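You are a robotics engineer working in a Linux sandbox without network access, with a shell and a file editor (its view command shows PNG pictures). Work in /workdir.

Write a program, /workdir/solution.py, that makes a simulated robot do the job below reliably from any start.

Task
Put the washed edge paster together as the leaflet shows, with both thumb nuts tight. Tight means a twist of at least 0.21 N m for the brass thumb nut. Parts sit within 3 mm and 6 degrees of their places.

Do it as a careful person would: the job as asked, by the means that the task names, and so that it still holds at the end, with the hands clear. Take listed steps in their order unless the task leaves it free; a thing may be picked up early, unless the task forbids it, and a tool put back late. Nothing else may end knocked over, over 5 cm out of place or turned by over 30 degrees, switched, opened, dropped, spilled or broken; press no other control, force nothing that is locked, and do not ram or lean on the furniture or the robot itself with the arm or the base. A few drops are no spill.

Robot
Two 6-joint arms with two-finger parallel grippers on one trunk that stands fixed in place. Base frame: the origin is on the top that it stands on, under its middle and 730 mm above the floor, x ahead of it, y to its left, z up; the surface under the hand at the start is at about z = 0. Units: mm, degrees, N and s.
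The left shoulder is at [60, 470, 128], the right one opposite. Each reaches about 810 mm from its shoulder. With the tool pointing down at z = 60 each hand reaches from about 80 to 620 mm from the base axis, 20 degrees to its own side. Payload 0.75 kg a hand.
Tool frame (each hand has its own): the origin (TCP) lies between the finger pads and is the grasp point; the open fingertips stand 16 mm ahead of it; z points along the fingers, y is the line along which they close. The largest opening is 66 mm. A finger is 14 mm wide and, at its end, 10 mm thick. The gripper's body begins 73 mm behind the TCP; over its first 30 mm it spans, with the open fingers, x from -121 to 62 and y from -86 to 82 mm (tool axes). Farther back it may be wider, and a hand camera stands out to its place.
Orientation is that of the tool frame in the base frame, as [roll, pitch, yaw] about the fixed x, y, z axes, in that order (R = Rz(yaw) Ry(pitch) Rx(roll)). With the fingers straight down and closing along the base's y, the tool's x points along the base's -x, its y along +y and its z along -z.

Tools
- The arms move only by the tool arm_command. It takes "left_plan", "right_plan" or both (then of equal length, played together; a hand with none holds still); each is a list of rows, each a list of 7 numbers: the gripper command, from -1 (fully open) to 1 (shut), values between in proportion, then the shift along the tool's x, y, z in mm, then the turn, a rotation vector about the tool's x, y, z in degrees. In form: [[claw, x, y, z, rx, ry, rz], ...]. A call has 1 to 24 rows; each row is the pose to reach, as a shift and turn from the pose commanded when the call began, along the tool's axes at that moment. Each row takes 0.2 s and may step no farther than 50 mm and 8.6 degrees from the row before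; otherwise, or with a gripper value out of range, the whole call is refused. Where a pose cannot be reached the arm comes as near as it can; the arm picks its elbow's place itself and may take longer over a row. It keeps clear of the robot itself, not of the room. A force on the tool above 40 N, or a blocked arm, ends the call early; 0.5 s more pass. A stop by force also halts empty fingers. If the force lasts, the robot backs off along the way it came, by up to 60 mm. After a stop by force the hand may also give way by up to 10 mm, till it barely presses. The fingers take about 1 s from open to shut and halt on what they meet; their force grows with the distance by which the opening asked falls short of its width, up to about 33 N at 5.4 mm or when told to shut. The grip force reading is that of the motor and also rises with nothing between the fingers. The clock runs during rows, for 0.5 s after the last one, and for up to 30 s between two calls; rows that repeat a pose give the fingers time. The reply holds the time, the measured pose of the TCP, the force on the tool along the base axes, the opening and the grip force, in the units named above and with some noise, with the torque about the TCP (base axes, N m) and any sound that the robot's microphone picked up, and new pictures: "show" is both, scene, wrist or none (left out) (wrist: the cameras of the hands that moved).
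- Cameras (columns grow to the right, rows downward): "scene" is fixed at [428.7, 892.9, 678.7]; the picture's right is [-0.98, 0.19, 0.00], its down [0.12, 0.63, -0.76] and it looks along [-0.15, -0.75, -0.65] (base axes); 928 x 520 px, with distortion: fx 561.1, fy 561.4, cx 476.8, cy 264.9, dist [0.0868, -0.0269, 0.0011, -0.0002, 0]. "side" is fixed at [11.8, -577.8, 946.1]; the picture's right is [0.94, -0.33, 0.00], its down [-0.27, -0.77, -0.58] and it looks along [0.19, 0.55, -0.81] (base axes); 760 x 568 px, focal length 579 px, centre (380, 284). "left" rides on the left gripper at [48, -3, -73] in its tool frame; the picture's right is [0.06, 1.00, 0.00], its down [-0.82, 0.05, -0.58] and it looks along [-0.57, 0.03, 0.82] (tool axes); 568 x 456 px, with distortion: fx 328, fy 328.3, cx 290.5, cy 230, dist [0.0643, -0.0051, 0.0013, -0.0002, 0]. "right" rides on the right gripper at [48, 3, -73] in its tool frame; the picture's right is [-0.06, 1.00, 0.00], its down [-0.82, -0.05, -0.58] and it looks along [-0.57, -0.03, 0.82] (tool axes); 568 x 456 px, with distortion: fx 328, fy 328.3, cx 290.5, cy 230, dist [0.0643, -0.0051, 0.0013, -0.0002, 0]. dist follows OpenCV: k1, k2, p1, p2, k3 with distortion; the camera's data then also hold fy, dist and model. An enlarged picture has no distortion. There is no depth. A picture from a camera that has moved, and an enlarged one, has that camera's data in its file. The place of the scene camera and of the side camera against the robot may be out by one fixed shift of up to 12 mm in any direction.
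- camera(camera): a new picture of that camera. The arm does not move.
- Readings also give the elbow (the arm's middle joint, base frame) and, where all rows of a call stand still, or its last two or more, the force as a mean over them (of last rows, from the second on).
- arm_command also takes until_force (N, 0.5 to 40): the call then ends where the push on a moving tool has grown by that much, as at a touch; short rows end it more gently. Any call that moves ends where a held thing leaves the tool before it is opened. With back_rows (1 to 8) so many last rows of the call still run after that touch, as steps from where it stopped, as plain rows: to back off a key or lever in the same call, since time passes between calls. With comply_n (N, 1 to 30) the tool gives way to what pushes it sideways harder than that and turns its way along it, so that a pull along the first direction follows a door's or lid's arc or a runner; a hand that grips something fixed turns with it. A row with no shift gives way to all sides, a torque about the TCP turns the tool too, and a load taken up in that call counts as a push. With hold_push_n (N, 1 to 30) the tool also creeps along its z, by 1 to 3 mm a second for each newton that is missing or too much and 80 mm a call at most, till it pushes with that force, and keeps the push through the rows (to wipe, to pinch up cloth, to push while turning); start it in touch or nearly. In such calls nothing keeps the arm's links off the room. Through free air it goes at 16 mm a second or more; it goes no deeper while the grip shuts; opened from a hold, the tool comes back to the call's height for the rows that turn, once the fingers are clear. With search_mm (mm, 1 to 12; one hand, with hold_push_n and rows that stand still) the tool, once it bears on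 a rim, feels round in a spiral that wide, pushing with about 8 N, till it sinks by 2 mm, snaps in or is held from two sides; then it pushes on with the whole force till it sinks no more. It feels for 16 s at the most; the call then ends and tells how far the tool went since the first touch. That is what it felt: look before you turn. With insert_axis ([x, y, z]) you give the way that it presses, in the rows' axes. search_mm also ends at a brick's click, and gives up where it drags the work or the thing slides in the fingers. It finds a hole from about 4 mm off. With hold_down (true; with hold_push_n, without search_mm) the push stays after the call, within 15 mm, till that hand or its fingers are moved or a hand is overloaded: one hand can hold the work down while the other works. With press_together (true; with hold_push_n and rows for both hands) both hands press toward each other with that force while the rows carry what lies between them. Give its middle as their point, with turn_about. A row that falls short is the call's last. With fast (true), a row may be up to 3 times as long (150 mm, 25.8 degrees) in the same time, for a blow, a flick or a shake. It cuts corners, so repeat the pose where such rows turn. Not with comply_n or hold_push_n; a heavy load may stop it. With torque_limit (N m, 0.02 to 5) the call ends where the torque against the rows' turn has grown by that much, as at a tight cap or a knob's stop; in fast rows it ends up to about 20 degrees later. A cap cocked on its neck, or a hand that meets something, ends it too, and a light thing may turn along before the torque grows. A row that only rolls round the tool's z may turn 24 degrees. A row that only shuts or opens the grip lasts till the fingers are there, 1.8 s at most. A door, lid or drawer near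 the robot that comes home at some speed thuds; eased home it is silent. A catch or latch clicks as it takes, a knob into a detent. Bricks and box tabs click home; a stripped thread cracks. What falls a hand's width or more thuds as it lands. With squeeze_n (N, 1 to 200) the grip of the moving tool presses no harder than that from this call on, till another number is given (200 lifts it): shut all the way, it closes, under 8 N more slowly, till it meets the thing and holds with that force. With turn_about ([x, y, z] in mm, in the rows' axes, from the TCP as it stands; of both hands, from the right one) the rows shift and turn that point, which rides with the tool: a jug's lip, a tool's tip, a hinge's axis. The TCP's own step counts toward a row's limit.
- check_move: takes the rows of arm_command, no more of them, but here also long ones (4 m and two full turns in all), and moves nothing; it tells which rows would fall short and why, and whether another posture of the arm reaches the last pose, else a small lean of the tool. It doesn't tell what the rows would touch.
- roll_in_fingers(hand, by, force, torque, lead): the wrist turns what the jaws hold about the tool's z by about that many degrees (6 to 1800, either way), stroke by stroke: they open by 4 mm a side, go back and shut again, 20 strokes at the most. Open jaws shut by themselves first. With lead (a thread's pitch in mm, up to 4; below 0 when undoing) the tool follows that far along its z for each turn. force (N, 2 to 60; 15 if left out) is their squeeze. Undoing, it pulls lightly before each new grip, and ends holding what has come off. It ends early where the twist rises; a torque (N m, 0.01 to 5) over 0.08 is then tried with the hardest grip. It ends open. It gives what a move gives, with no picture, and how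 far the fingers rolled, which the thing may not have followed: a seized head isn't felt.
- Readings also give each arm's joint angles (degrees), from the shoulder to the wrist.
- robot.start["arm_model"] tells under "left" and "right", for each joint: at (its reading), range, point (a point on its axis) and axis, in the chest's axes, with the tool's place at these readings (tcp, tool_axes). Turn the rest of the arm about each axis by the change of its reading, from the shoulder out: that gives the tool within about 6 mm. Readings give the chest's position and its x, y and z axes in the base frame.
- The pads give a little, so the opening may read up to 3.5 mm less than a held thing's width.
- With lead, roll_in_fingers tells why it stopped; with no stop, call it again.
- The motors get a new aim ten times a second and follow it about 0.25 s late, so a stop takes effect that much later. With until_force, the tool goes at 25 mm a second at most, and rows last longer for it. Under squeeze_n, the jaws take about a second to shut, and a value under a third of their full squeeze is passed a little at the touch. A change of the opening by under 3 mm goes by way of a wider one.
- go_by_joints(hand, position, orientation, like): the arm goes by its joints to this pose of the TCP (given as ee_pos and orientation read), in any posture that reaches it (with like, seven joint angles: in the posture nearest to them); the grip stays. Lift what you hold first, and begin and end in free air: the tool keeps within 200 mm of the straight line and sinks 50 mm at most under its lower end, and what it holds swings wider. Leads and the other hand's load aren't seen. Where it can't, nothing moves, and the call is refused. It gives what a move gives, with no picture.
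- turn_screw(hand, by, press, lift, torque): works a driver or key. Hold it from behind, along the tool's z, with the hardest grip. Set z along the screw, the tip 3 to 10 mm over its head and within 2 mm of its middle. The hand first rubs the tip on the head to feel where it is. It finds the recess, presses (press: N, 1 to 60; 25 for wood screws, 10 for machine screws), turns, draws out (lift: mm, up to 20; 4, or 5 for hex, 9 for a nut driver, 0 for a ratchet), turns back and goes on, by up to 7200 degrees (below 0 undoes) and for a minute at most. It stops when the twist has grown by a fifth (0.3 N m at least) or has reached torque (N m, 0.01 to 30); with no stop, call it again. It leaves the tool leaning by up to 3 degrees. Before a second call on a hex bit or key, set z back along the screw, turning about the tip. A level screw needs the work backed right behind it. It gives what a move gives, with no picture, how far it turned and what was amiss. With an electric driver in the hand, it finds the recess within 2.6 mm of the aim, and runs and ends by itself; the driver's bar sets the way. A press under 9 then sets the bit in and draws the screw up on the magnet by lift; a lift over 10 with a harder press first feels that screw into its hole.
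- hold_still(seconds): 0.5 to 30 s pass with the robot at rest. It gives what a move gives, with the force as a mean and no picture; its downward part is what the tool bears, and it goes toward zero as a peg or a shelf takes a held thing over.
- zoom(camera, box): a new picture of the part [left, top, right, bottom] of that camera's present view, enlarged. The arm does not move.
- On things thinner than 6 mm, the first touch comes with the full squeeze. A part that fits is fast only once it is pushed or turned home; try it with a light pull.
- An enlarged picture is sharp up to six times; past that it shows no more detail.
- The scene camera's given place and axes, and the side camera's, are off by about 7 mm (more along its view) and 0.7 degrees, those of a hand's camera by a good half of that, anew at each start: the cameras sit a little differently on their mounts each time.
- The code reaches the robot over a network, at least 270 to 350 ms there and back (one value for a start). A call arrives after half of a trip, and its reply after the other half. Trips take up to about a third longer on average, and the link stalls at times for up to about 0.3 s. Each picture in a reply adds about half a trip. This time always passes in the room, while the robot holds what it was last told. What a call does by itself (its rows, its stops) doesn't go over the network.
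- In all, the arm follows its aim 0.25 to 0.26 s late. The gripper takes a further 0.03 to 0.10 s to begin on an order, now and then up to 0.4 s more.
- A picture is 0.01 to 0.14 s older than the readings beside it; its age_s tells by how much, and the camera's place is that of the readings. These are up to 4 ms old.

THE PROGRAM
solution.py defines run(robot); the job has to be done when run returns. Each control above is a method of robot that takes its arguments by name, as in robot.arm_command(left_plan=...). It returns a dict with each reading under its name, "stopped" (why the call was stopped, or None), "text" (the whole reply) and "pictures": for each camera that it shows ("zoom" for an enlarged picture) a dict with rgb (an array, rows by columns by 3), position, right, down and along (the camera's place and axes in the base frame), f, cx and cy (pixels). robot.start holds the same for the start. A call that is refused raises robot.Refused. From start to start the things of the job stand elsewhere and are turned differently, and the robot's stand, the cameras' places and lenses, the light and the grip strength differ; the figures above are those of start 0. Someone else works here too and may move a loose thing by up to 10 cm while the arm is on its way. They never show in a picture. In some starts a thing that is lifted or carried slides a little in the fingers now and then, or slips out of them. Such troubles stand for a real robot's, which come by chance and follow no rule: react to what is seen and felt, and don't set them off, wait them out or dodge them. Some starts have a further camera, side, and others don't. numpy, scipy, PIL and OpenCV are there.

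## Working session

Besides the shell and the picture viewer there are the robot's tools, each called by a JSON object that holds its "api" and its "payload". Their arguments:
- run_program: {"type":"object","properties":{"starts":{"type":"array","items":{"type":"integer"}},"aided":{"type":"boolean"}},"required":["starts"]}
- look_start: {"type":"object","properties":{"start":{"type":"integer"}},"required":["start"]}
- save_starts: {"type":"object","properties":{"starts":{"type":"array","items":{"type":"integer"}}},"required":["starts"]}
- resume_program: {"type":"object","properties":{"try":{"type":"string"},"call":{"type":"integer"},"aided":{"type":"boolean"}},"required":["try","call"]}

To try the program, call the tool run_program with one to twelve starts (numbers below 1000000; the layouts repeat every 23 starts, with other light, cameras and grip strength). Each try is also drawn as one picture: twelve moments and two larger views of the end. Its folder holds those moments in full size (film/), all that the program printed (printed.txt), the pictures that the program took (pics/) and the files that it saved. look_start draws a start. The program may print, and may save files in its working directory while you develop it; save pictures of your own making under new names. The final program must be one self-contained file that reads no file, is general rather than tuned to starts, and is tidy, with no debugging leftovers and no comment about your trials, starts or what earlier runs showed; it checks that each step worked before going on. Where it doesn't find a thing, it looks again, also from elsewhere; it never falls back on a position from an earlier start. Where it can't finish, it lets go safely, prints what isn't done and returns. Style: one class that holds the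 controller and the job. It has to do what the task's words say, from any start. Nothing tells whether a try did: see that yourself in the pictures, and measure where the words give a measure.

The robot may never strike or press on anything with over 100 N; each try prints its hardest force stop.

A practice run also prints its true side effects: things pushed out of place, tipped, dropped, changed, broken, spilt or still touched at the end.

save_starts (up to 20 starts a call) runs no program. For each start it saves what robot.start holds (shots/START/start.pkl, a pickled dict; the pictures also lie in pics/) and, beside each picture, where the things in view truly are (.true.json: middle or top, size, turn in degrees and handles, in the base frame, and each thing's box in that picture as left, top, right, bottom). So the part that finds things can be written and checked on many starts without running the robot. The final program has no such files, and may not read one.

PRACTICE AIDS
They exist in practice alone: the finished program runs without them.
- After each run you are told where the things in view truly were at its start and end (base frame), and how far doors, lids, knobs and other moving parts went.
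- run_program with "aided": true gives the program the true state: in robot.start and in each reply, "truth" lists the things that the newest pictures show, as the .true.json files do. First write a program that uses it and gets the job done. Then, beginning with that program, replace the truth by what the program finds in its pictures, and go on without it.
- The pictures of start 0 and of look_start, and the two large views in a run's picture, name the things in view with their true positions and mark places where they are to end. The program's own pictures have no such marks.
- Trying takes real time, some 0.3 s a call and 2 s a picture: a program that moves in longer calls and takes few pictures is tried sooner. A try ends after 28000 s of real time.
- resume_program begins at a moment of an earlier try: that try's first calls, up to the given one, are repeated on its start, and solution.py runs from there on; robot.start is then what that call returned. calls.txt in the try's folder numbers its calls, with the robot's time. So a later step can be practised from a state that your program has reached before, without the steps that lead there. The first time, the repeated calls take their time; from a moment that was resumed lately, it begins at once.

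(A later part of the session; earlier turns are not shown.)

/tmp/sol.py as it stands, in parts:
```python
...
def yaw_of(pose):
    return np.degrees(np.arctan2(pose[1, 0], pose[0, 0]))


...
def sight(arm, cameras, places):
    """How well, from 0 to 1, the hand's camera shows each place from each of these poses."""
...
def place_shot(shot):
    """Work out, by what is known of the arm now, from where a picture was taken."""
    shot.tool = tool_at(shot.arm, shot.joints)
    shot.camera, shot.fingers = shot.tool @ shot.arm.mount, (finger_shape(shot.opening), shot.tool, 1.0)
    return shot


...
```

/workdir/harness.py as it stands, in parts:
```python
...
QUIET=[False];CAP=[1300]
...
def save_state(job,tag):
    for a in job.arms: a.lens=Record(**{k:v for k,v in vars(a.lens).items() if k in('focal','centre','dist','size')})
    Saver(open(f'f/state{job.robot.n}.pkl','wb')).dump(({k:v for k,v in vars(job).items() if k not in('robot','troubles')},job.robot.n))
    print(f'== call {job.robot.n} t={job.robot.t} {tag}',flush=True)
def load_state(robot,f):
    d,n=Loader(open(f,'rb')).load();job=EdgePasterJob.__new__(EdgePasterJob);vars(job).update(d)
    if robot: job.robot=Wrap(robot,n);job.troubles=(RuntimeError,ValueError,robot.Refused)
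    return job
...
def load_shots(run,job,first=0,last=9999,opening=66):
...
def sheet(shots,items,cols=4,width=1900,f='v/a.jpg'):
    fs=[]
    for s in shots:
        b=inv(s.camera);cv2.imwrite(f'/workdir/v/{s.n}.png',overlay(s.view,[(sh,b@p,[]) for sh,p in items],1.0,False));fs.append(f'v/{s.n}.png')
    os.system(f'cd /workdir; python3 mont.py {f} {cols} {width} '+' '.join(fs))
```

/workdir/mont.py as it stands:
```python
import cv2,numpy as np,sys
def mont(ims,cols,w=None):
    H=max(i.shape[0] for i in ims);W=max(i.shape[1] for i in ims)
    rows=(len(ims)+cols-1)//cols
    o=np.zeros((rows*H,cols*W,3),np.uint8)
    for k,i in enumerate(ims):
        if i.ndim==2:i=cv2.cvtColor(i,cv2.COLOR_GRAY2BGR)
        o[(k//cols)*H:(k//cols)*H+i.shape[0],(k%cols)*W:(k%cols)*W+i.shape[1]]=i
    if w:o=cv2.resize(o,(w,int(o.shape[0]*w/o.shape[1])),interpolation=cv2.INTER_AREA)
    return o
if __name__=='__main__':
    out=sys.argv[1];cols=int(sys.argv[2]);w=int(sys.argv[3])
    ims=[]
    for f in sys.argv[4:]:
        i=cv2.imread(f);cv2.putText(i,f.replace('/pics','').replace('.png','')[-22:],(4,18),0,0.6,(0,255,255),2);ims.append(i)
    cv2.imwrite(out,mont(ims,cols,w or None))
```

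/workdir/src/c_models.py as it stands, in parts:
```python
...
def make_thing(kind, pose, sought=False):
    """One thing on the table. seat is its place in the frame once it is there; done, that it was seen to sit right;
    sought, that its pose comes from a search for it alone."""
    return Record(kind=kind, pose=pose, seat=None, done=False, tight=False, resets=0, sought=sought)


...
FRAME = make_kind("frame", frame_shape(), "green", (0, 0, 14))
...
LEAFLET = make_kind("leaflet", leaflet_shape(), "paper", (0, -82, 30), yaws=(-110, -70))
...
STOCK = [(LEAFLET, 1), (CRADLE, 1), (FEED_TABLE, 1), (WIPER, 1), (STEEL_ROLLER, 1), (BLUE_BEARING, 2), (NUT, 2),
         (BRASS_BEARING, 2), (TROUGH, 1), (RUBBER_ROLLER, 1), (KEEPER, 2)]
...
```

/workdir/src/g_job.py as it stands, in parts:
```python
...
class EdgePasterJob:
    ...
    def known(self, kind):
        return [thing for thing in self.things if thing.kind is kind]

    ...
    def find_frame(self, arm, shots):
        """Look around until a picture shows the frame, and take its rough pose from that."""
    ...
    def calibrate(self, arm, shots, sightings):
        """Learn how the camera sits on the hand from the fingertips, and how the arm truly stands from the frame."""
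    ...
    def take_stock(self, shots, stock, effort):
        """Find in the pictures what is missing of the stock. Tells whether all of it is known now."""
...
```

```bash
cd /workdir; export OMP_NUM_THREADS=1; cat > rebuild.py <<'E'
exec(open('/workdir/harness.py').read())
QUIET[0]=True
def rebuild(run,start,circles,last):
    """job state after the survey of an unaided run; circles: call numbers of the last picture of each circle"""
    st=pickle.load(open(f'shots/{start}/start.pkl','rb'));job=EdgePasterJob(Record(start=st,Refused=KeyError))
    shots=load_shots(run,job,0,last);it=iter(shots)
    job.look_around=lambda *a:it
    pose=job.find_frame(shots[0].arm,[]);del job.look_around
    job.frame=make_thing(FRAME,pose);job.things=[job.frame];sightings=[]
    for c in circles:
        six=[s for s in shots if s.n<=c][-6:];job.calibrate(six[0].arm,six,sightings)
    shots=[place_shot(s) for s in shots];job.take_stock(shots,STOCK,0)
    return job,shots
if __name__=='__main__':
    job,shots=rebuild(sys.argv[1],int(sys.argv[2]),eval(sys.argv[3]),int(sys.argv[4]))
    os.makedirs(f'runs/{sys.argv[1]}/f',exist_ok=True);os.chdir(f'runs/{sys.argv[1]}');job.robot=Record(n=0,t=0);save_state(job,'')
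E
python3 rebuild.py 059_start166 166 "(22,36)" 50
```

```text
frame: [np.float32(0.76), np.float32(0.39), np.float32(0.38), np.float32(0.76)]
fingers: 0.83 [ 0.1  3.6  1.4 -0.3 -0.2  0.2]
left calibration: 0.76 [-2.6 -3.9 -8.  -0.3  1.2 -0.2]
left calibration: 0.77 [-1.   1.8  2.4  0.3 -0.3  0.6]
left calibration: 0.73 [ 1.4  0.8 -0.5  0.3  0.1  0.2]
left calibration: 0.76 [-1.2  1.1 -0.2 -0.   0.1 -0.1]
left calibration: 0.79 [ 0.5 -0.1 -0.5  0.  -0.1  0.1]
left calibration: 0.38 [2.5 8.4 6.1 0.7 0.2 0.7]
left errors 1.3 [315.9  -67.57] -90.54071570293502
fingers: 0.97 [-2.5 -2.5 -4.7 -0.2 -0.2 -0.1]
right calibration: 0.76 [-13.9  13.9  16.9   5.8   0.8   0.6]
right calibration: 0.78 [-0.2  0.5 -0.6  0.1  0.   0. ]
right calibration: 0.66 [ 0.6 -2.5 -0.5  0.1 -0.2  0.2]
right calibration: 0.72 [-0.2 -0.  -0.1 -0.  -0.  -0.1]
right calibration: 0.76 [ 0.5  0.1 -0.8 -0.1 -0.1 -0.1]
right calibration: 0.00 [0. 0. 0. 0. 0. 0.]
right errors 2.3 [314.05 -65.77] -90.71427231589371
  leaflet: 0.99@[600. -82.   1.]
  cradle: 0.61@[ 372. -393.    0.] 0.36@[ 361. -378.    0.] 0.12@[ 370. -404.   -0.]
  feed table: 0.80@[523. 247.   0.] 0.52@[523. 247.   0.] 0.40@[538. 250.   0.]
  wiper: 0.89@[ 113. -140.   -0.] 0.53@[ 111. -149.   -1.] 0.18@[570. 591.   0.]
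  steel roller: 0.76@[ 337. -387.   34.] 0.17@[508. 676.  18.] 0.12@[362. 475.  19.]
  blue bearing: 0.80@[451. -33.   1.] 0.67@[106. 342.   0.] 0.21@[109. 323.  -0.]
  blue bearing: 0.67@[106. 342.   0.] 0.21@[109. 323.  -0.]
  thumb nut: 0.93@[ 330. -248.   -0.] 0.87@[ 205. -427.   -0.] 0.78@[ 331. -250.   19.]
  thumb nut: 0.87@[ 205. -427.   -0.] 0.69@[ 205. -429.   20.] 0.65@[ 204. -435.    5.]
  brass bearing: 0.70@[301.  91.  -0.] 0.69@[334. 154.   0.]
  brass bearing: 0.69@[334. 154.   0.]
  trough: 0.78@[156. 170.   0.] 0.54@[552. 621.  -0.] 0.46@[156. 165.   0.]
  rubber roller: 0.61@[ 527. -500.   14.] 0.54@[519. 642.  21.] 0.32@[ 223. -276.   14.]
  keeper plate: 0.92@[ 219. -279.   -0.] 0.81@[ 493. -416.    1.] 0.49@[ 222. -279.   -0.]
  keeper plate: 0.81@[ 493. -416.    1.] 0.41@[521. 588.   0.] 0.39@[551. 557.   0.]
== call 0 t=0 
```

```bash
cd /workdir; export OMP_NUM_THREADS=1; python3 rebuild.py 059_start166 166 "(19,34)" 50 | tail -15; python3 - <<'E'
exec(open('/workdir/harness.py').read())
job=load_state(None,'runs/059_start166/f/state0.pkl')
calls={int(l.split()[0]):l.split()[1] for l in open('runs/059_start166/calls.txt')}
for s in load_shots('059_start166',job,380,700):
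    print(s.n,calls[s.n],s.arm.hand[0],s.tool[:3,3].round().astype(int),round(float(sight(s.arm,s.camera[None],np.array([[531,-336,11.]]))[0,0]),1),end=' | ')
E
```

```text
  cradle: 0.62@[ 371. -393.    0.] 0.36@[ 361. -378.    0.] 0.12@[ 370. -404.   -0.]
  feed table: 0.85@[523. 247.   1.] 0.56@[523. 247.   1.] 0.36@[538. 250.   1.]
  wiper: 0.85@[ 113. -140.   -0.] 0.53@[ 111. -149.   -0.] 0.30@[551. 577.  -0.]
  steel roller: 0.76@[ 337. -387.   34.] 0.22@[525. 689.  15.] 0.17@[508. 679.  21.]
  blue bearing: 0.80@[451. -33.   0.] 0.70@[105. 342.   0.] 0.27@[108. 322.  -0.]
  blue bearing: 0.70@[105. 342.   0.] 0.27@[108. 322.  -0.]
  thumb nut: 0.92@[ 329. -248.   -1.] 0.88@[ 205. -427.   -0.] 0.78@[ 331. -250.   19.]
  thumb nut: 0.88@[ 205. -427.   -0.] 0.71@[ 205. -429.   19.] 0.65@[ 204. -435.    5.]
  brass bearing: 0.70@[300.  91.  -0.] 0.69@[333. 154.   0.] 0.08@[ 337. -352.   -0.]
  brass bearing: 0.69@[333. 154.   0.] 0.08@[ 337. -352.   -0.]
  trough: 0.78@[155. 170.   1.] 0.54@[552. 620.  -1.] 0.46@[157. 173.  -1.]
  rubber roller: 0.60@[ 527. -499.   14.] 0.41@[604. 560.  13.] 0.32@[605. 567.  16.]
  keeper plate: 0.92@[ 219. -280.   -1.] 0.81@[ 493. -416.    0.] 0.41@[521. 588.   0.]
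  keeper plate: 0.81@[ 493. -416.    0.] 0.41@[521. 588.   0.] 0.39@[551. 556.   0.]
== call 0 t=0 
380 688.4 r [323 -73 165] 0.0 | 387 702.4 l [115 311  77] 0.0 | 396 713.5 l [105 336  53] 0.0 | 398 719.7 l [358 -26 168] 0.0 | 401 724.9 l [320  14 139] 0.0 | 412 745.9 l [320  13 168] 0.0 | 417 761.9 r [446 -47  77] 0.0 | 426 773.6 r [446 -46  56] 0.0 | 428 779.9 r [ 297 -144  163] 0.0 | 431 783.8 r [ 334 -145  142] 0.0 | 444 802.8 r [ 335 -143  168] 0.0 | 447 810.7 r [ 530 -499   76] 0.0 | 456 822.4 r [ 529 -497   46] 0.0 | 459 830.0 r [ 273 -142  154] 0.0 | 462 835.5 r [322 -63 119] 0.0 | 472 850.1 r [322 -60 158] 0.0 | 474 857.8 r [ 219 -277   53] 0.0 | 483 869.4 r [ 219 -275   41] 0.0 | 485 875.3 r [245 -94 163] 0.0 | 488 880.1 r [ 325 -144  151] 0.0 | 499 896.3 r [ 326 -142  164] 0.0 | 502 903.8 r [ 494 -416   58] 0.0 | 511 914.8 r [ 493 -416   43] 0.0 | 517 924.2 r [ 413 -342  224] 1.0 | 519 926.7 r [ 325 -315  223] 1.0 | 521 929.6 r [ 384 -464  222] 1.0 | 523 955.9 r [ 358 -261  312] 0.0 | 525 958.8 r [ 290 -233  283] 0.0 | 527 961.6 r [ 416 -257  285] 1.0 | 529 963.3 r [ 416 -226  286] 1.0 | 531 964.8 r [ 417 -226  286] 1.0 | 533 966.4 r [ 416 -227  285] 1.0 | 535 1000.0 r [375 -86 231] 0.0 | 537 1003.0 r [ 377 -203  241] 0.0 | 539 1007.0 r [ 213 -148  254] 0.6 | 542 1017.0 r [ 208 -136  195] 0.0 | 544 1021.1 r [ 362 -182  256] 0.0 | 546 1024.5 r [259 -15 281] 0.0 | 548 1058.3 r [ 447 -228  317] 1.0 | 550 1059.9 r [ 447 -227  314] 1.0 | 552 1061.4 r [ 447 -227  315] 1.0 | 554 1063.0 r [ 448 -228  315] 1.0 | 556 1064.6 r [ 448 -226  315] 1.0 | 558 1066.1 r [ 448 -226  316] 1.0 | 564 1080.1 l [225 382 309] 0.0 | 566 1083.4 l [374 486 309] 0.0 | 568 1087.6 l [388 177 311] 0.0 | 570 1091.8 l [105 360 321] 0.0 | 572 1096.2 l [436 216 318] 0.0 | 574 1097.8 l [437 216 316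] 0.0 | 577 1136.2 l [559 564  84] 0.0 | 581 1143.7 l [397 502 219] 0.0 | 583 1145.2 l [397 502 219] 0.0 | 588 1166.1 l [474 535 220] 0.0 | 590 1167.6 l [474 533 219] 0.0 | 592 1181.8 l [593 558  88] 0.0 | 600 1197.8 l [413 592 220] 0.0 | 602 1199.3 l [415 593 219] 0.0 | 606 1219.0 l [469 526 218] 0.0 | 608 1220.5 l [468 527 217] 0.0 | 612 1240.0 l [440 557 218] 0.0 | 614 1241.5 l [439 556 218] 0.0 | 616 1253.5 l [335 562 288] 0.0 | 618 1255.0 l [335 562 288] 0.0 | 621 1280.6 l [583 567  75] 0.0 | 628 1293.1 l [480 638 209] 0.0 | 630 1294.6 l [481 638 210] 0.0 | 632 1308.2 l [438 492 282] 0.0 | 634 1309.7 l [438 491 281] 0.0 | 639 1351.3 r [ 211 -149  252] 0.6 | 641 1355.3 r [ 378 -202  240] 0.0 | 643 1358.3 r [375 -86 231] 0.0 | 647 1370.2 r [ 207 -136  197] 0.0 | 649 1374.3 r [ 361 -182  257] 0.0 | 651 1377.8 r [261 -16 279] 0.0 | 653 1412.2 r [ 366 -373  314] 1.0 | 655 1415.3 r [ 399 -208  311] 0.0 | 657 1417.1 r [ 414 -178  311] 1.0 | 659 1418.6 r [ 414 -176  312] 1.0 | 661 1420.1 r [ 414 -176  312] 1.0 | 663 1421.7 r [ 414 -177  312] 1.0 | 668 1435.5 l [256 350 339] 0.0 | 670 1439.3 l [373 119 309] 0.0 | 672 1441.0 l [387  89 309] 0.3 | 674 1442.6 l [388  88 310] 0.3 | 676 1444.2 l [388  87 311] 0.3 | 678 1445.8 l [387  89 307] 0.0 | 680 1479.0 l [308 273 255] 0.0 | 682 1481.1 l [368 274 252] 0.0 | 685 1487.9 l [ 88 708 256] 0.0 | 688 1496.1 l [492 185 253] 0.0 | 690 1497.9 l [493 216 250] 0.0 | 692 1499.6 l [493 216 250] 0.0 | 696 1509.5 r [ 208 -464  262] 0.0 | 698 1511.9 r [ 133 -451  261] 0.4 | 700 1514.7 r [  64 -357  257] 0.0 | 
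```

```bash
cd /workdir; export OMP_NUM_THREADS=1; python3 - <<'E'
exec(open('/workdir/harness.py').read())
job=load_state(None,'runs/059_start166/f/state0.pkl')
S=load_shots('059_start166',job,500,600)
L=job.known(LEAFLET)[0];print(L.pose[:3,3],yaw_of(L.pose))
sheet([s for s in S if s.n in(517,519,521,527,548,564,566,577)],[(LEAFLET.shape,L.pose)],4,2000)
E
```

```text
[599.03 -82.23   1.23] -88.82562827252721
```

View /workdir/v/a.jpg

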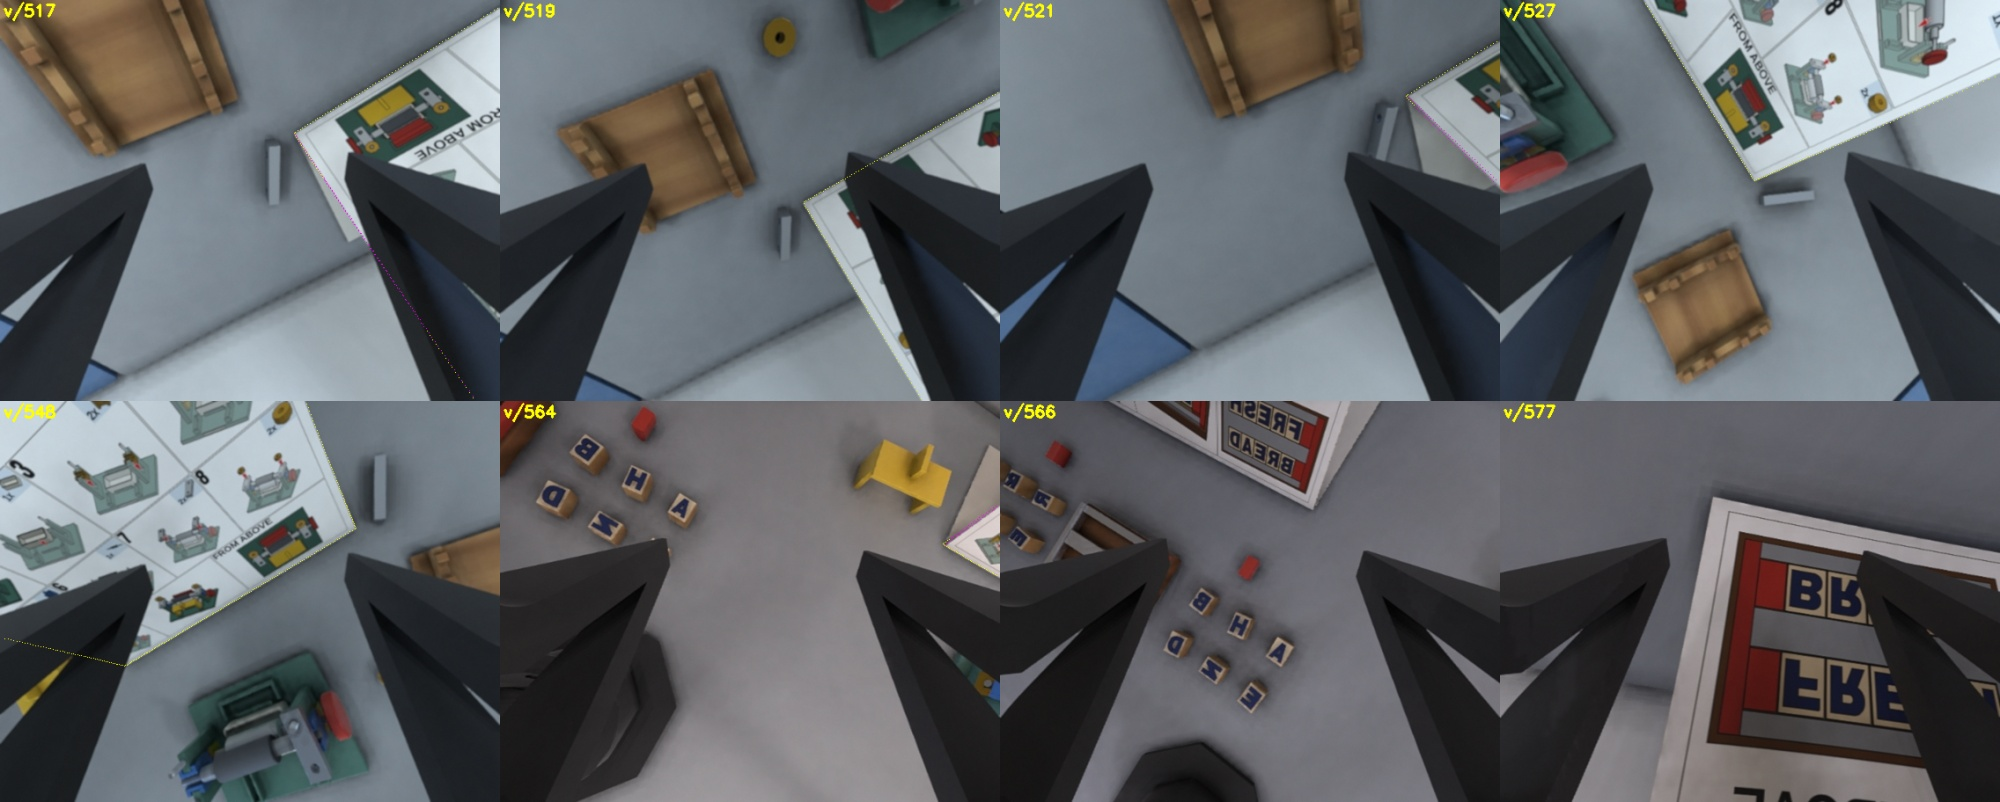

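```bash
cd /workdir; ls; ls runs | tail -15; wc -l src/*.py; diff solution.py old/final1.py && echo same
```

```text
__pycache__
build.py
cases.py
cm_sets.pkl
dev.py
dims.py
drops.py
e1.py
e2.py
e3.py
e4.py
e5.py
e6.py
ed.py
ex.py
fv.py
harness.py
lay.py
lay.txt
lg.sh
lint.py
lock
mc.py
mc3.txt
mcv.py
mem.txt
mont.py
nut0.pkl
nut1.pkl
nut2.pkl
o1.txt
o2.txt
old
p1.py
p2.py
p3.py
p4.py
pics
pk.py
rebuild.py
runs
shots
slides.py
sm.py
solution.py
src
start0
stub.py
sv.py
t1.py
t10.py
t11.py
t12.py
t13.py
t14.py
t15.py
t16.py
t17.py
t18.py
t19.py
t2.py
t20.py
t21.py
t22.py
t23.py
t24.py
t25.py
t3.py
t30.py
t31.py
t32.py
t33.py
t34.py
t35.py
t36.py
t37.py
t38.py
t39.py
t4.py
t40.py
t41.py
t42.py
t43.py
t44.py
t45.py
t46.py
t47.py
t48.py
t49.py
t5.py
t50.py
t51.py
t52.py
t53.py
t54.py
t55.py
t56.py
t57.py
t58.py
t59.py
t6.py
t60.py
t61.py
t62.py
t63.py
t64.py
t65.py
t7.py
t8.py
t9.py
tw.py
v
057_start155
057_start156
057_start157
057_start158
058_start152
059_start159
059_start160
059_start161
059_start162
059_start163
059_start164
059_start165
059_start166
059_start167
059_start168
   188 src/a_geom.py
   266 src/b_view.py
   249 src/c_models.py
   170 src/d_arm.py
   432 src/e_plan.py
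   295 src/f_find.py
   928 src/g_job.py
  2528 total
same
```

```bash
cd /workdir; cat src/f_find.py
```

```text
# ---------------------------------------------------------------- finding things

def place_shot(shot):
    """Work out, by what is known of the arm now, from where a picture was taken."""
    shot.tool = tool_at(shot.arm, shot.joints)
    shot.camera, shot.fingers = shot.tool @ shot.arm.mount, (finger_shape(shot.opening), shot.tool, 1.0)
    return shot


def find_mount(views, drawn):
    """How a camera truly sits on its hand, by where it sees the open fingertips."""
    fits, spread = [], spread_of((3.5, 3.5, 5), 0.3, drawn)
    for across, down, along in itertools.product((0, -6, 6), (0, -6, 6), (0, -9, 9)):
        guess = shift(*drawn[:3, :3] @ (across, down, along))
        fits.append(fit_shape([(view, drawn, []) for view in views], OPEN_TIPS, guess, spread))
        if fits[-1].support > 0.88:
            break
    best = max(fits, key=lambda fit: fit.support)
    print(f"fingers: {best.support:.2f}", to_step(best.pose).round(1))
    return inv(best.pose) @ drawn if best.support > 0.5 else drawn


def edge_field(view, blur):
    """The direction of the edges near each pixel, as a doubled angle."""
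    slope_x, slope_y = slopes_of(view)
    field = cv2.merge([(slope_x ** 2 - slope_y ** 2).sum(axis=2), 2 * (slope_x * slope_y).sum(axis=2)])
    field /= (slope_x ** 2 + slope_y ** 2).sum(axis=2, keepdims=True) + 0.025 ** 2
    return cv2.GaussianBlur(field, (0, 0), blur) * max(1.0, blur / 1.5)


def covered_pixels(shot, screens):
    mask = np.zeros(shot.view.size[::-1], np.uint8)
    for shape, pose, *_ in screens:
        mask |= outline_mask(shot.view, shape, inv(shot.camera) @ pose)
    return cv2.dilate(mask, np.ones((5, 5))) > 0


def like_coloured(screens, kind):
    """Of known things, only those pieces that might be taken for a thing of this kind."""
    colours = (GREYS if kind.colour in GREYS else (kind.colour,)) + ("paper", None)
    return [(Record(solids=[part for part in shape.solids if part.colour in colours]), pose)
            for shape, pose, _ in screens]


def make_clues(shot, kind, tolerance, screens, askew=False):
    """What a picture tells about where a thing of this kind may be. If askew, that may be in front of the screens."""
    view = shot.view
    scale = view.focal[0] / shot.camera[2, 3]
    blur, width = max(1.5, tolerance * scale), min(np.sort(kind.shape.high - kind.shape.low)[1], 60)
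    shown = free = ~covered_pixels(shot, [shot.fingers] + screens)
    tint = colour_mask(view, kind.colour)
    if askew:
        shown = ~covered_pixels(shot, [shot.fingers])
        over, free = ~free, shown & ~covered_pixels(shot, like_coloured(screens, kind))
        tint = tint * (1 - colour_mask(view, "green"))

    def square(millimetres):
        return np.ones((int(millimetres * scale) | 1,) * 2)

    if kind.colour in GREYS:
        blobs = (np.linalg.norm(edge_field(view, 1.0), axis=2) > 0.4) & (cv2.erode(tint * free, square(6)) > 0.3)
        if askew:
            blobs |= cv2.morphologyEx(np.uint8(tint * free * over > 0.5), cv2.MORPH_OPEN, square(7)) > 0
        blobs = cv2.erode(cv2.morphologyEx(np.uint8(blobs), cv2.MORPH_CLOSE, square(1.2 * width)), square(width / 2))
    else:
        blobs = cv2.morphologyEx(np.uint8((tint > 0.5) & free), cv2.MORPH_CLOSE, square(width))
        blobs = cv2.morphologyEx(blobs, cv2.MORPH_OPEN, square(7))
    return Record(view=view, back=inv(shot.camera), blur=blur, blobs=blobs, free=free,
                  field=np.int16(100 * np.dstack([edge_field(view, blur), shown])),
                  tint=np.uint8(100 * cv2.GaussianBlur(tint, (0, 0), blur / 2)))


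def blob_votes(clue, places):
    """How well the picture shows each place, and the same where it shows a blob there."""
    seen = carry(clue.back, places)
    pixels, distance = project(clue.view, seen).round().astype(int), np.linalg.norm(seen, axis=-1)
    inside = in_picture(clue.view, pixels) & (distance < 650)
    (columns, rows), votes = pixels[inside].T, np.zeros((2,) + inside.shape)
    votes[0, inside] = clue.free[rows, columns] * (400 / distance[inside]) ** 2
    votes[1, inside] = votes[0, inside] * clue.blobs[rows, columns]
    return votes


def seed_groups(clues, heights, spacing, most):
    """Groups of places at these heights where most pictures show a blob, each with the pictures that show it best."""
    grid = np.stack(np.meshgrid(np.arange(-40, 680, spacing), np.arange(-650, 650, spacing), [0.0]), -1)[:, :, 0]
    layers = []
    for height in heights:
        ballots = (blob_votes(clue, grid + height * Z) for clue in clues)
        sights, votes, voters = sum(np.r_[ballot, ballot[1:] > 0] for ballot in ballots)
        layers.append((votes > 0.5 * sights + 0.1) & (voters >= min(len(heights), 2)))
    groups, count = label(layers, np.ones((3, 3, 3)))
    for number in range(1, count + 1):
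        layer, row, column = np.nonzero(groups == number)
        places = grid[row, column] + np.outer(np.take(heights, layer), Z)
        worth = np.array([blob_votes(clue, places)[1].sum() for clue in clues])
        if len(places) > 3:
            yield places, [clues[k] for k in np.argsort(-worth)[:most] if worth[k] > 0]


def match_places(clue, kind, pose, offsets):
    """How well the picture shows the kind in this pose, shifted by each offset, and how much of it is in view."""
    edges = visible_edges(clue.view, kind.shape, clue.back @ pose, most=60, whole=True)
    if len(edges.index) < 10:
        return np.zeros((2, len(offsets)))
    seen = np.float32(carry(clue.back @ pose, edges.point)) + np.float32(offsets @ clue.back[:3, :3].T)[:, None]
    pixels = project(clue.view, seen)
    field = sample(clue.field, pixels) / np.float32(100)
    x, y = edges.normal.T
    own = edges.colour == kind.colour
    inner, beyond = (sample(clue.tint, pixels + k * clue.blur * edges.normal) / np.float32(100) for k in (-1.3, 1.3))
    score = np.minimum(field[..., 0] * (x * x - y * y) + field[..., 1] * 2 * x * y, 1.0) * (1 - 0.7 * own * (1 - inner))
    if kind.colour not in GREYS:
        score = np.where(own & edges.outer, (score + inner) / 2 - beyond, score)
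    shown = in_picture(clue.view, pixels) * field[..., 2]
    return np.array([(score * shown).mean(axis=1), shown.mean(axis=1)])


def pictures_for(kind):
    """How many pictures it takes to show all of a thing."""
    return max(3, int(kind.shape.radius / 28))


def alike(kind, pose, other):
    corners, there = kind.shape.corners, carry(other, kind.shape.corners)
    return any(np.linalg.norm(carry(pose @ twin, corners) - there, axis=1).max() < kind.shape.radius / 2
               for twin in kind.twins)


def distinct(proposals, kind, screens, count, gaps=(-8, np.inf)):
    """The best few of these proposals that are unlike each other, and whose gap to the other things is within gaps."""
    chosen, others = [], [screen[:2] for screen in screens]
    for proposal in sorted(proposals, key=lambda proposal: -proposal.score)[:300]:
        if len(chosen) == count or proposal.score < 0.17:
            break
        if not any(alike(kind, proposal.pose, other.pose) for other in chosen) and (
                gaps[0] < gap_to(others, kind.shape, proposal.pose) < gaps[1]):
            chosen.append(proposal)
    return chosen


def best_place(clues, kind, pose, offsets):
    offsets = offsets[offsets[:, 2] + lowest_point(kind.shape, pose) > -3 - kind.shape.radius / 20]
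    if not len(offsets):
        return Record(score=0.0, pose=pose)
    total, shown = sum(match_places(clue, kind, pose, offsets) for clue in clues)
    score = total / (shown + 0.3)
    return Record(score=score.max(), pose=shift(*offsets[np.argmax(score)]) @ pose)


def propose(shots, kind, rests, screens):
    """Rough poses, the likeliest first, in which a thing of this kind may lie on the table."""
    tolerance = max(2.0, kind.shape.radius / 22)
    clues, proposals = [make_clues(shot, kind, tolerance, screens) for shot in shots], []
    for rest in rests:
        mark = carry(rest, kind.mark)
        same = (np.abs(rest[2, :3] @ kind.twins[:, :3, :3] - rest[2, :3]).max(axis=1) < 0.01).sum()
        yaws = np.arange(*(kind.yaws or (0, 360 / same)), np.degrees(2 * tolerance / kind.shape.radius))
        for places, best_clues in seed_groups(clues, [mark[2]], 1.6 * tolerance, pictures_for(kind)):
            middle = places.mean(axis=0)
            found = [best_place(best_clues, kind, shift(*middle) @ turn(Z, yaw) @ shift(*-mark) @ rest, places - middle)
                     for yaw in yaws]
            for rank, proposal in enumerate(distinct(found, kind, screens, 3)):
                proposals.append(Record(score=proposal.score * 0.8 ** rank, pose=proposal.pose))
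    return sorted(proposals, key=lambda proposal: -proposal.score)


def innermost(places, count):
    return places[np.argsort(np.linalg.norm(places - places.mean(axis=0), axis=1))[:count]]


def propose_askew(shots, kind, screens):
    """Rough poses, the likeliest first, in which a thing of this kind may lie on other things or lean against them."""
    rng, tolerance, proposals = np.random.default_rng(0), max(2.5, kind.shape.radius / 16), []
    clues = [make_clues(shot, kind, tolerance, screens, True) for shot in shots]
    supports = [(shape, inv(pose)) for shape, pose, _ in screens if shape is not MAST and shape is not PEDESTAL]
    groups = [(rng.permutation(innermost(places, 1200))[:250], len(places), best_clues)
              for places, best_clues in seed_groups(clues, np.arange(8, 130, 5.0), 5.0, 4)]
    groups = [group for group in groups if any(
        depth_inside(shape, carry(back, group[0])).max() > -kind.shape.radius for shape, back in supports)]
    for places, _, best_clues in sorted(groups, key=lambda group: -group[1])[:3]:
        found = [best_place(best_clues, kind, turn(rotation, 1.0) @ shift(*-kind.mark), places)
                 for rotation in Rotation.random(900, random_state=0).as_rotvec(degrees=True)]
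        for degrees in (9, 5):
            seeds = distinct(found, kind, screens, 8, (-4 - degrees, 4 + degrees))
            found = seeds + [
                best_place(best_clues, kind, seed.pose @ turned_about(kind.mark, rng.normal(size=3), degrees),
                           rng.normal(size=(60, 3)) * degrees / 2) for seed in seeds * 24]
        proposals += distinct(found, kind, screens, 3, (-8, 8))
    return sorted(proposals, key=lambda proposal: -proposal.score)


def resting_spread(kind, pose, millimetres, degrees, lift):
    """The spread of a thing that lies on the table. A roller may also rest on something, up to about lift higher."""
    level = inv(pose) @ shift(*carry(pose, kind.centre))
    if kind.round_about is X:
        level = level @ turn(Z, yaw_of(pose))
        return spread_of((millimetres, millimetres, lift), (0.1, lift / 2, degrees), level)
    return spread_of((millimetres, millimetres, 0.7), (0.4, 0.4, degrees), level)


def confirm(shots, kind, pose, screens, askew=False):
    """Fit a proposal to the pictures that show it best."""
    views = [(shot.view, shot.camera, [shot.fingers] + screens) for shot in shots]
    worth = []
    for view, camera, blocking in views:
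        back = inv(camera)
        edges = visible_edges(view, kind.shape, back @ pose, [(s, back @ p, m) for s, p, m in blocking[:1]], 2000)
        worth.append(edges.outer.sum() / np.linalg.norm(camera[:3, 3] - pose[:3, 3]) ** 2)
    size = max(2.5, kind.shape.radius / 30)
    degrees = np.degrees(1.3 * size / kind.shape.radius)
    if askew:
        spread = spread_of(size, 1.5 * degrees, shift(*kind.centre))
    else:
        spread = resting_spread(kind, pose, size, degrees, 8.0)
    best_views = [views[k] for k in np.argsort(worth)[::-1][:pictures_for(kind)]]
    fit = fit_shape(best_views, kind.shape, pose, spread, most=250)
    marks = [fit.support, fit.outer_support] + [fit.rim_support] * 2 * (kind is KEEPER)
    fit.quality = np.mean(marks) * min(1.0, fit.count / 150) ** 0.5
    # An upright nut also fits on one that lies boss up, but not the other way round.
    fit.quality += 0.1 * (kind is NUT and fit.pose[2, 2] < -0.9)
    return fit


def centre_leaflet(shots, pose, screens):
    """The borders of the leaflet's panels look like its ends. Slide it along its length to where the paper is."""
    along = np.arange(-600, 601, 5.0)
    foot = np.array([[(x, y, z) for x in along] for y, z in ((-94, 7), (-88, 18), (-80, 33))])
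    paper, shown = np.zeros((2, len(along)))
    for shot in shots:
        seen = carry(inv(shot.camera) @ pose, foot)
        pixels = project(shot.view, seen)
        free = in_picture(shot.view, pixels) * (seen[..., 2] > 50) * (
            sample(np.uint8(covered_pixels(shot, [shot.fingers] + screens)), pixels) == 0)
        paper += (free * sample(colour_mask(shot.view, "paper"), pixels)).sum(axis=0)
        shown += free.sum(axis=0)
    length = np.ones(int(np.ptp(LEAFLET.shape.corners[:, 0]) / 5) + 1)
    cover = np.convolve((paper - 0.35 * shown) / (shown + 2), length, "same") - np.abs(along) / 1000
    return pose @ shift(along[np.argmax(cover)])


def unlikeliness(kind, pose, screens, mirages, askew):
    """What speaks against a thing in this pose: it is not upright, lies in another or in the table, is askew with
    nothing to rest on, or was sought there in vain."""
    centre, upright = carry(pose, kind.centre), kind.rests[0] @ kind.twins
    gap, foot = gap_to([screen[:2] for screen in screens], kind.shape, pose), lowest_point(kind.shape, pose)
    toppled = (upright[:, 2, :3] @ pose[2, :3]).max() < 0.9
    missed = sum(np.linalg.norm(carry(other.pose, kind.centre) - centre) < 15
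                 for other in mirages if other.kind is kind)
    return (toppled * (0.04 + max(centre[2] - foot - kind.centre[2], 0) / 150) + max(-min(gap, foot) - 4, 0) / 30
            + askew * (0.08 + max(gap - 4, 0) / 60) + 0.12 * missed)


def find_kind(shots, kind, screens, mirages, effort):
    """The best fit of a thing of this kind in the pictures, or None.

    With an effort of 0 a clear upright one will do; with 2, one that lies askew is looked for too."""
    fits, behind = [], [screen for screen in screens if screen[0] is not CRADLE.shape]

    def judge(poses, askew=False):
        for pose in poses:
            fits.append(confirm(shots, kind, pose, screens, askew))
            fits[-1].quality -= unlikeliness(kind, fits[-1].pose, screens, mirages, askew)
            fits[-1].askew = askew
        fits.sort(key=lambda fit: -fit.quality)

    for rests in (kind.rests[:1], kind.rests[1:]):
        if rests and (effort or not fits or fits[0].quality < max(kind.sure, 0.6)):
            judge(proposal.pose for proposal in propose(shots, kind, rests, behind)[:4 + len(rests)])
    if effort > 1 and not (fits and fits[0].quality > 0.72):
        judge([proposal.pose for proposal in propose_askew(shots, kind, screens)[:5]], True)
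        for fit in [fit for fit in fits if fit.askew][:2 * (kind.round_about is not X)]:
            judge([fit.pose @ turned_about(kind.shape.middle, axis, angle)
                   for axis in (X, Y, Z) for angle in (-90, 90, 180)], True)
    if fits and kind is LEAFLET:
        fits, pose = [], centre_leaflet(shots, fits[0].pose, screens)
        judge([pose])
    print(f"  {kind.name}:", *(f"{fit.quality:.2f}@{fit.pose[:3, 3].round()}" for fit in fits[:3]))
    return fits[0] if fits and fits[0].quality > kind.sure - 0.04 * fits[0].askew else None


def looks_hollow(shot, pose):
    """Whether the top of a trough that lies flat is darker inside than along its rim."""
    top = TROUGH.shape.high[2] * (pose[2, 2] > 0)
    free, light = np.uint8(~covered_pixels(shot, [shot.fingers])), []
    for inset in (1.5, 9.0):
        corners = rounded_outline(*TROUGH.shape.high[:2] - inset, 1.0, top)
        ring = np.linspace(corners, np.roll(corners, 1, axis=0), 12)
        pixels = project(shot.view, carry(inv(shot.camera) @ pose, ring))
        light.append(np.where(in_picture(shot.view, pixels) & (sample(free, pixels) > 0),
                              sample(shot.view.tone, pixels)[..., 0], np.nan))
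    print("  hollow", np.nanmean(light[0] - light[1]))
    return np.nanmean(light[0] - light[1]) > 0.06
```

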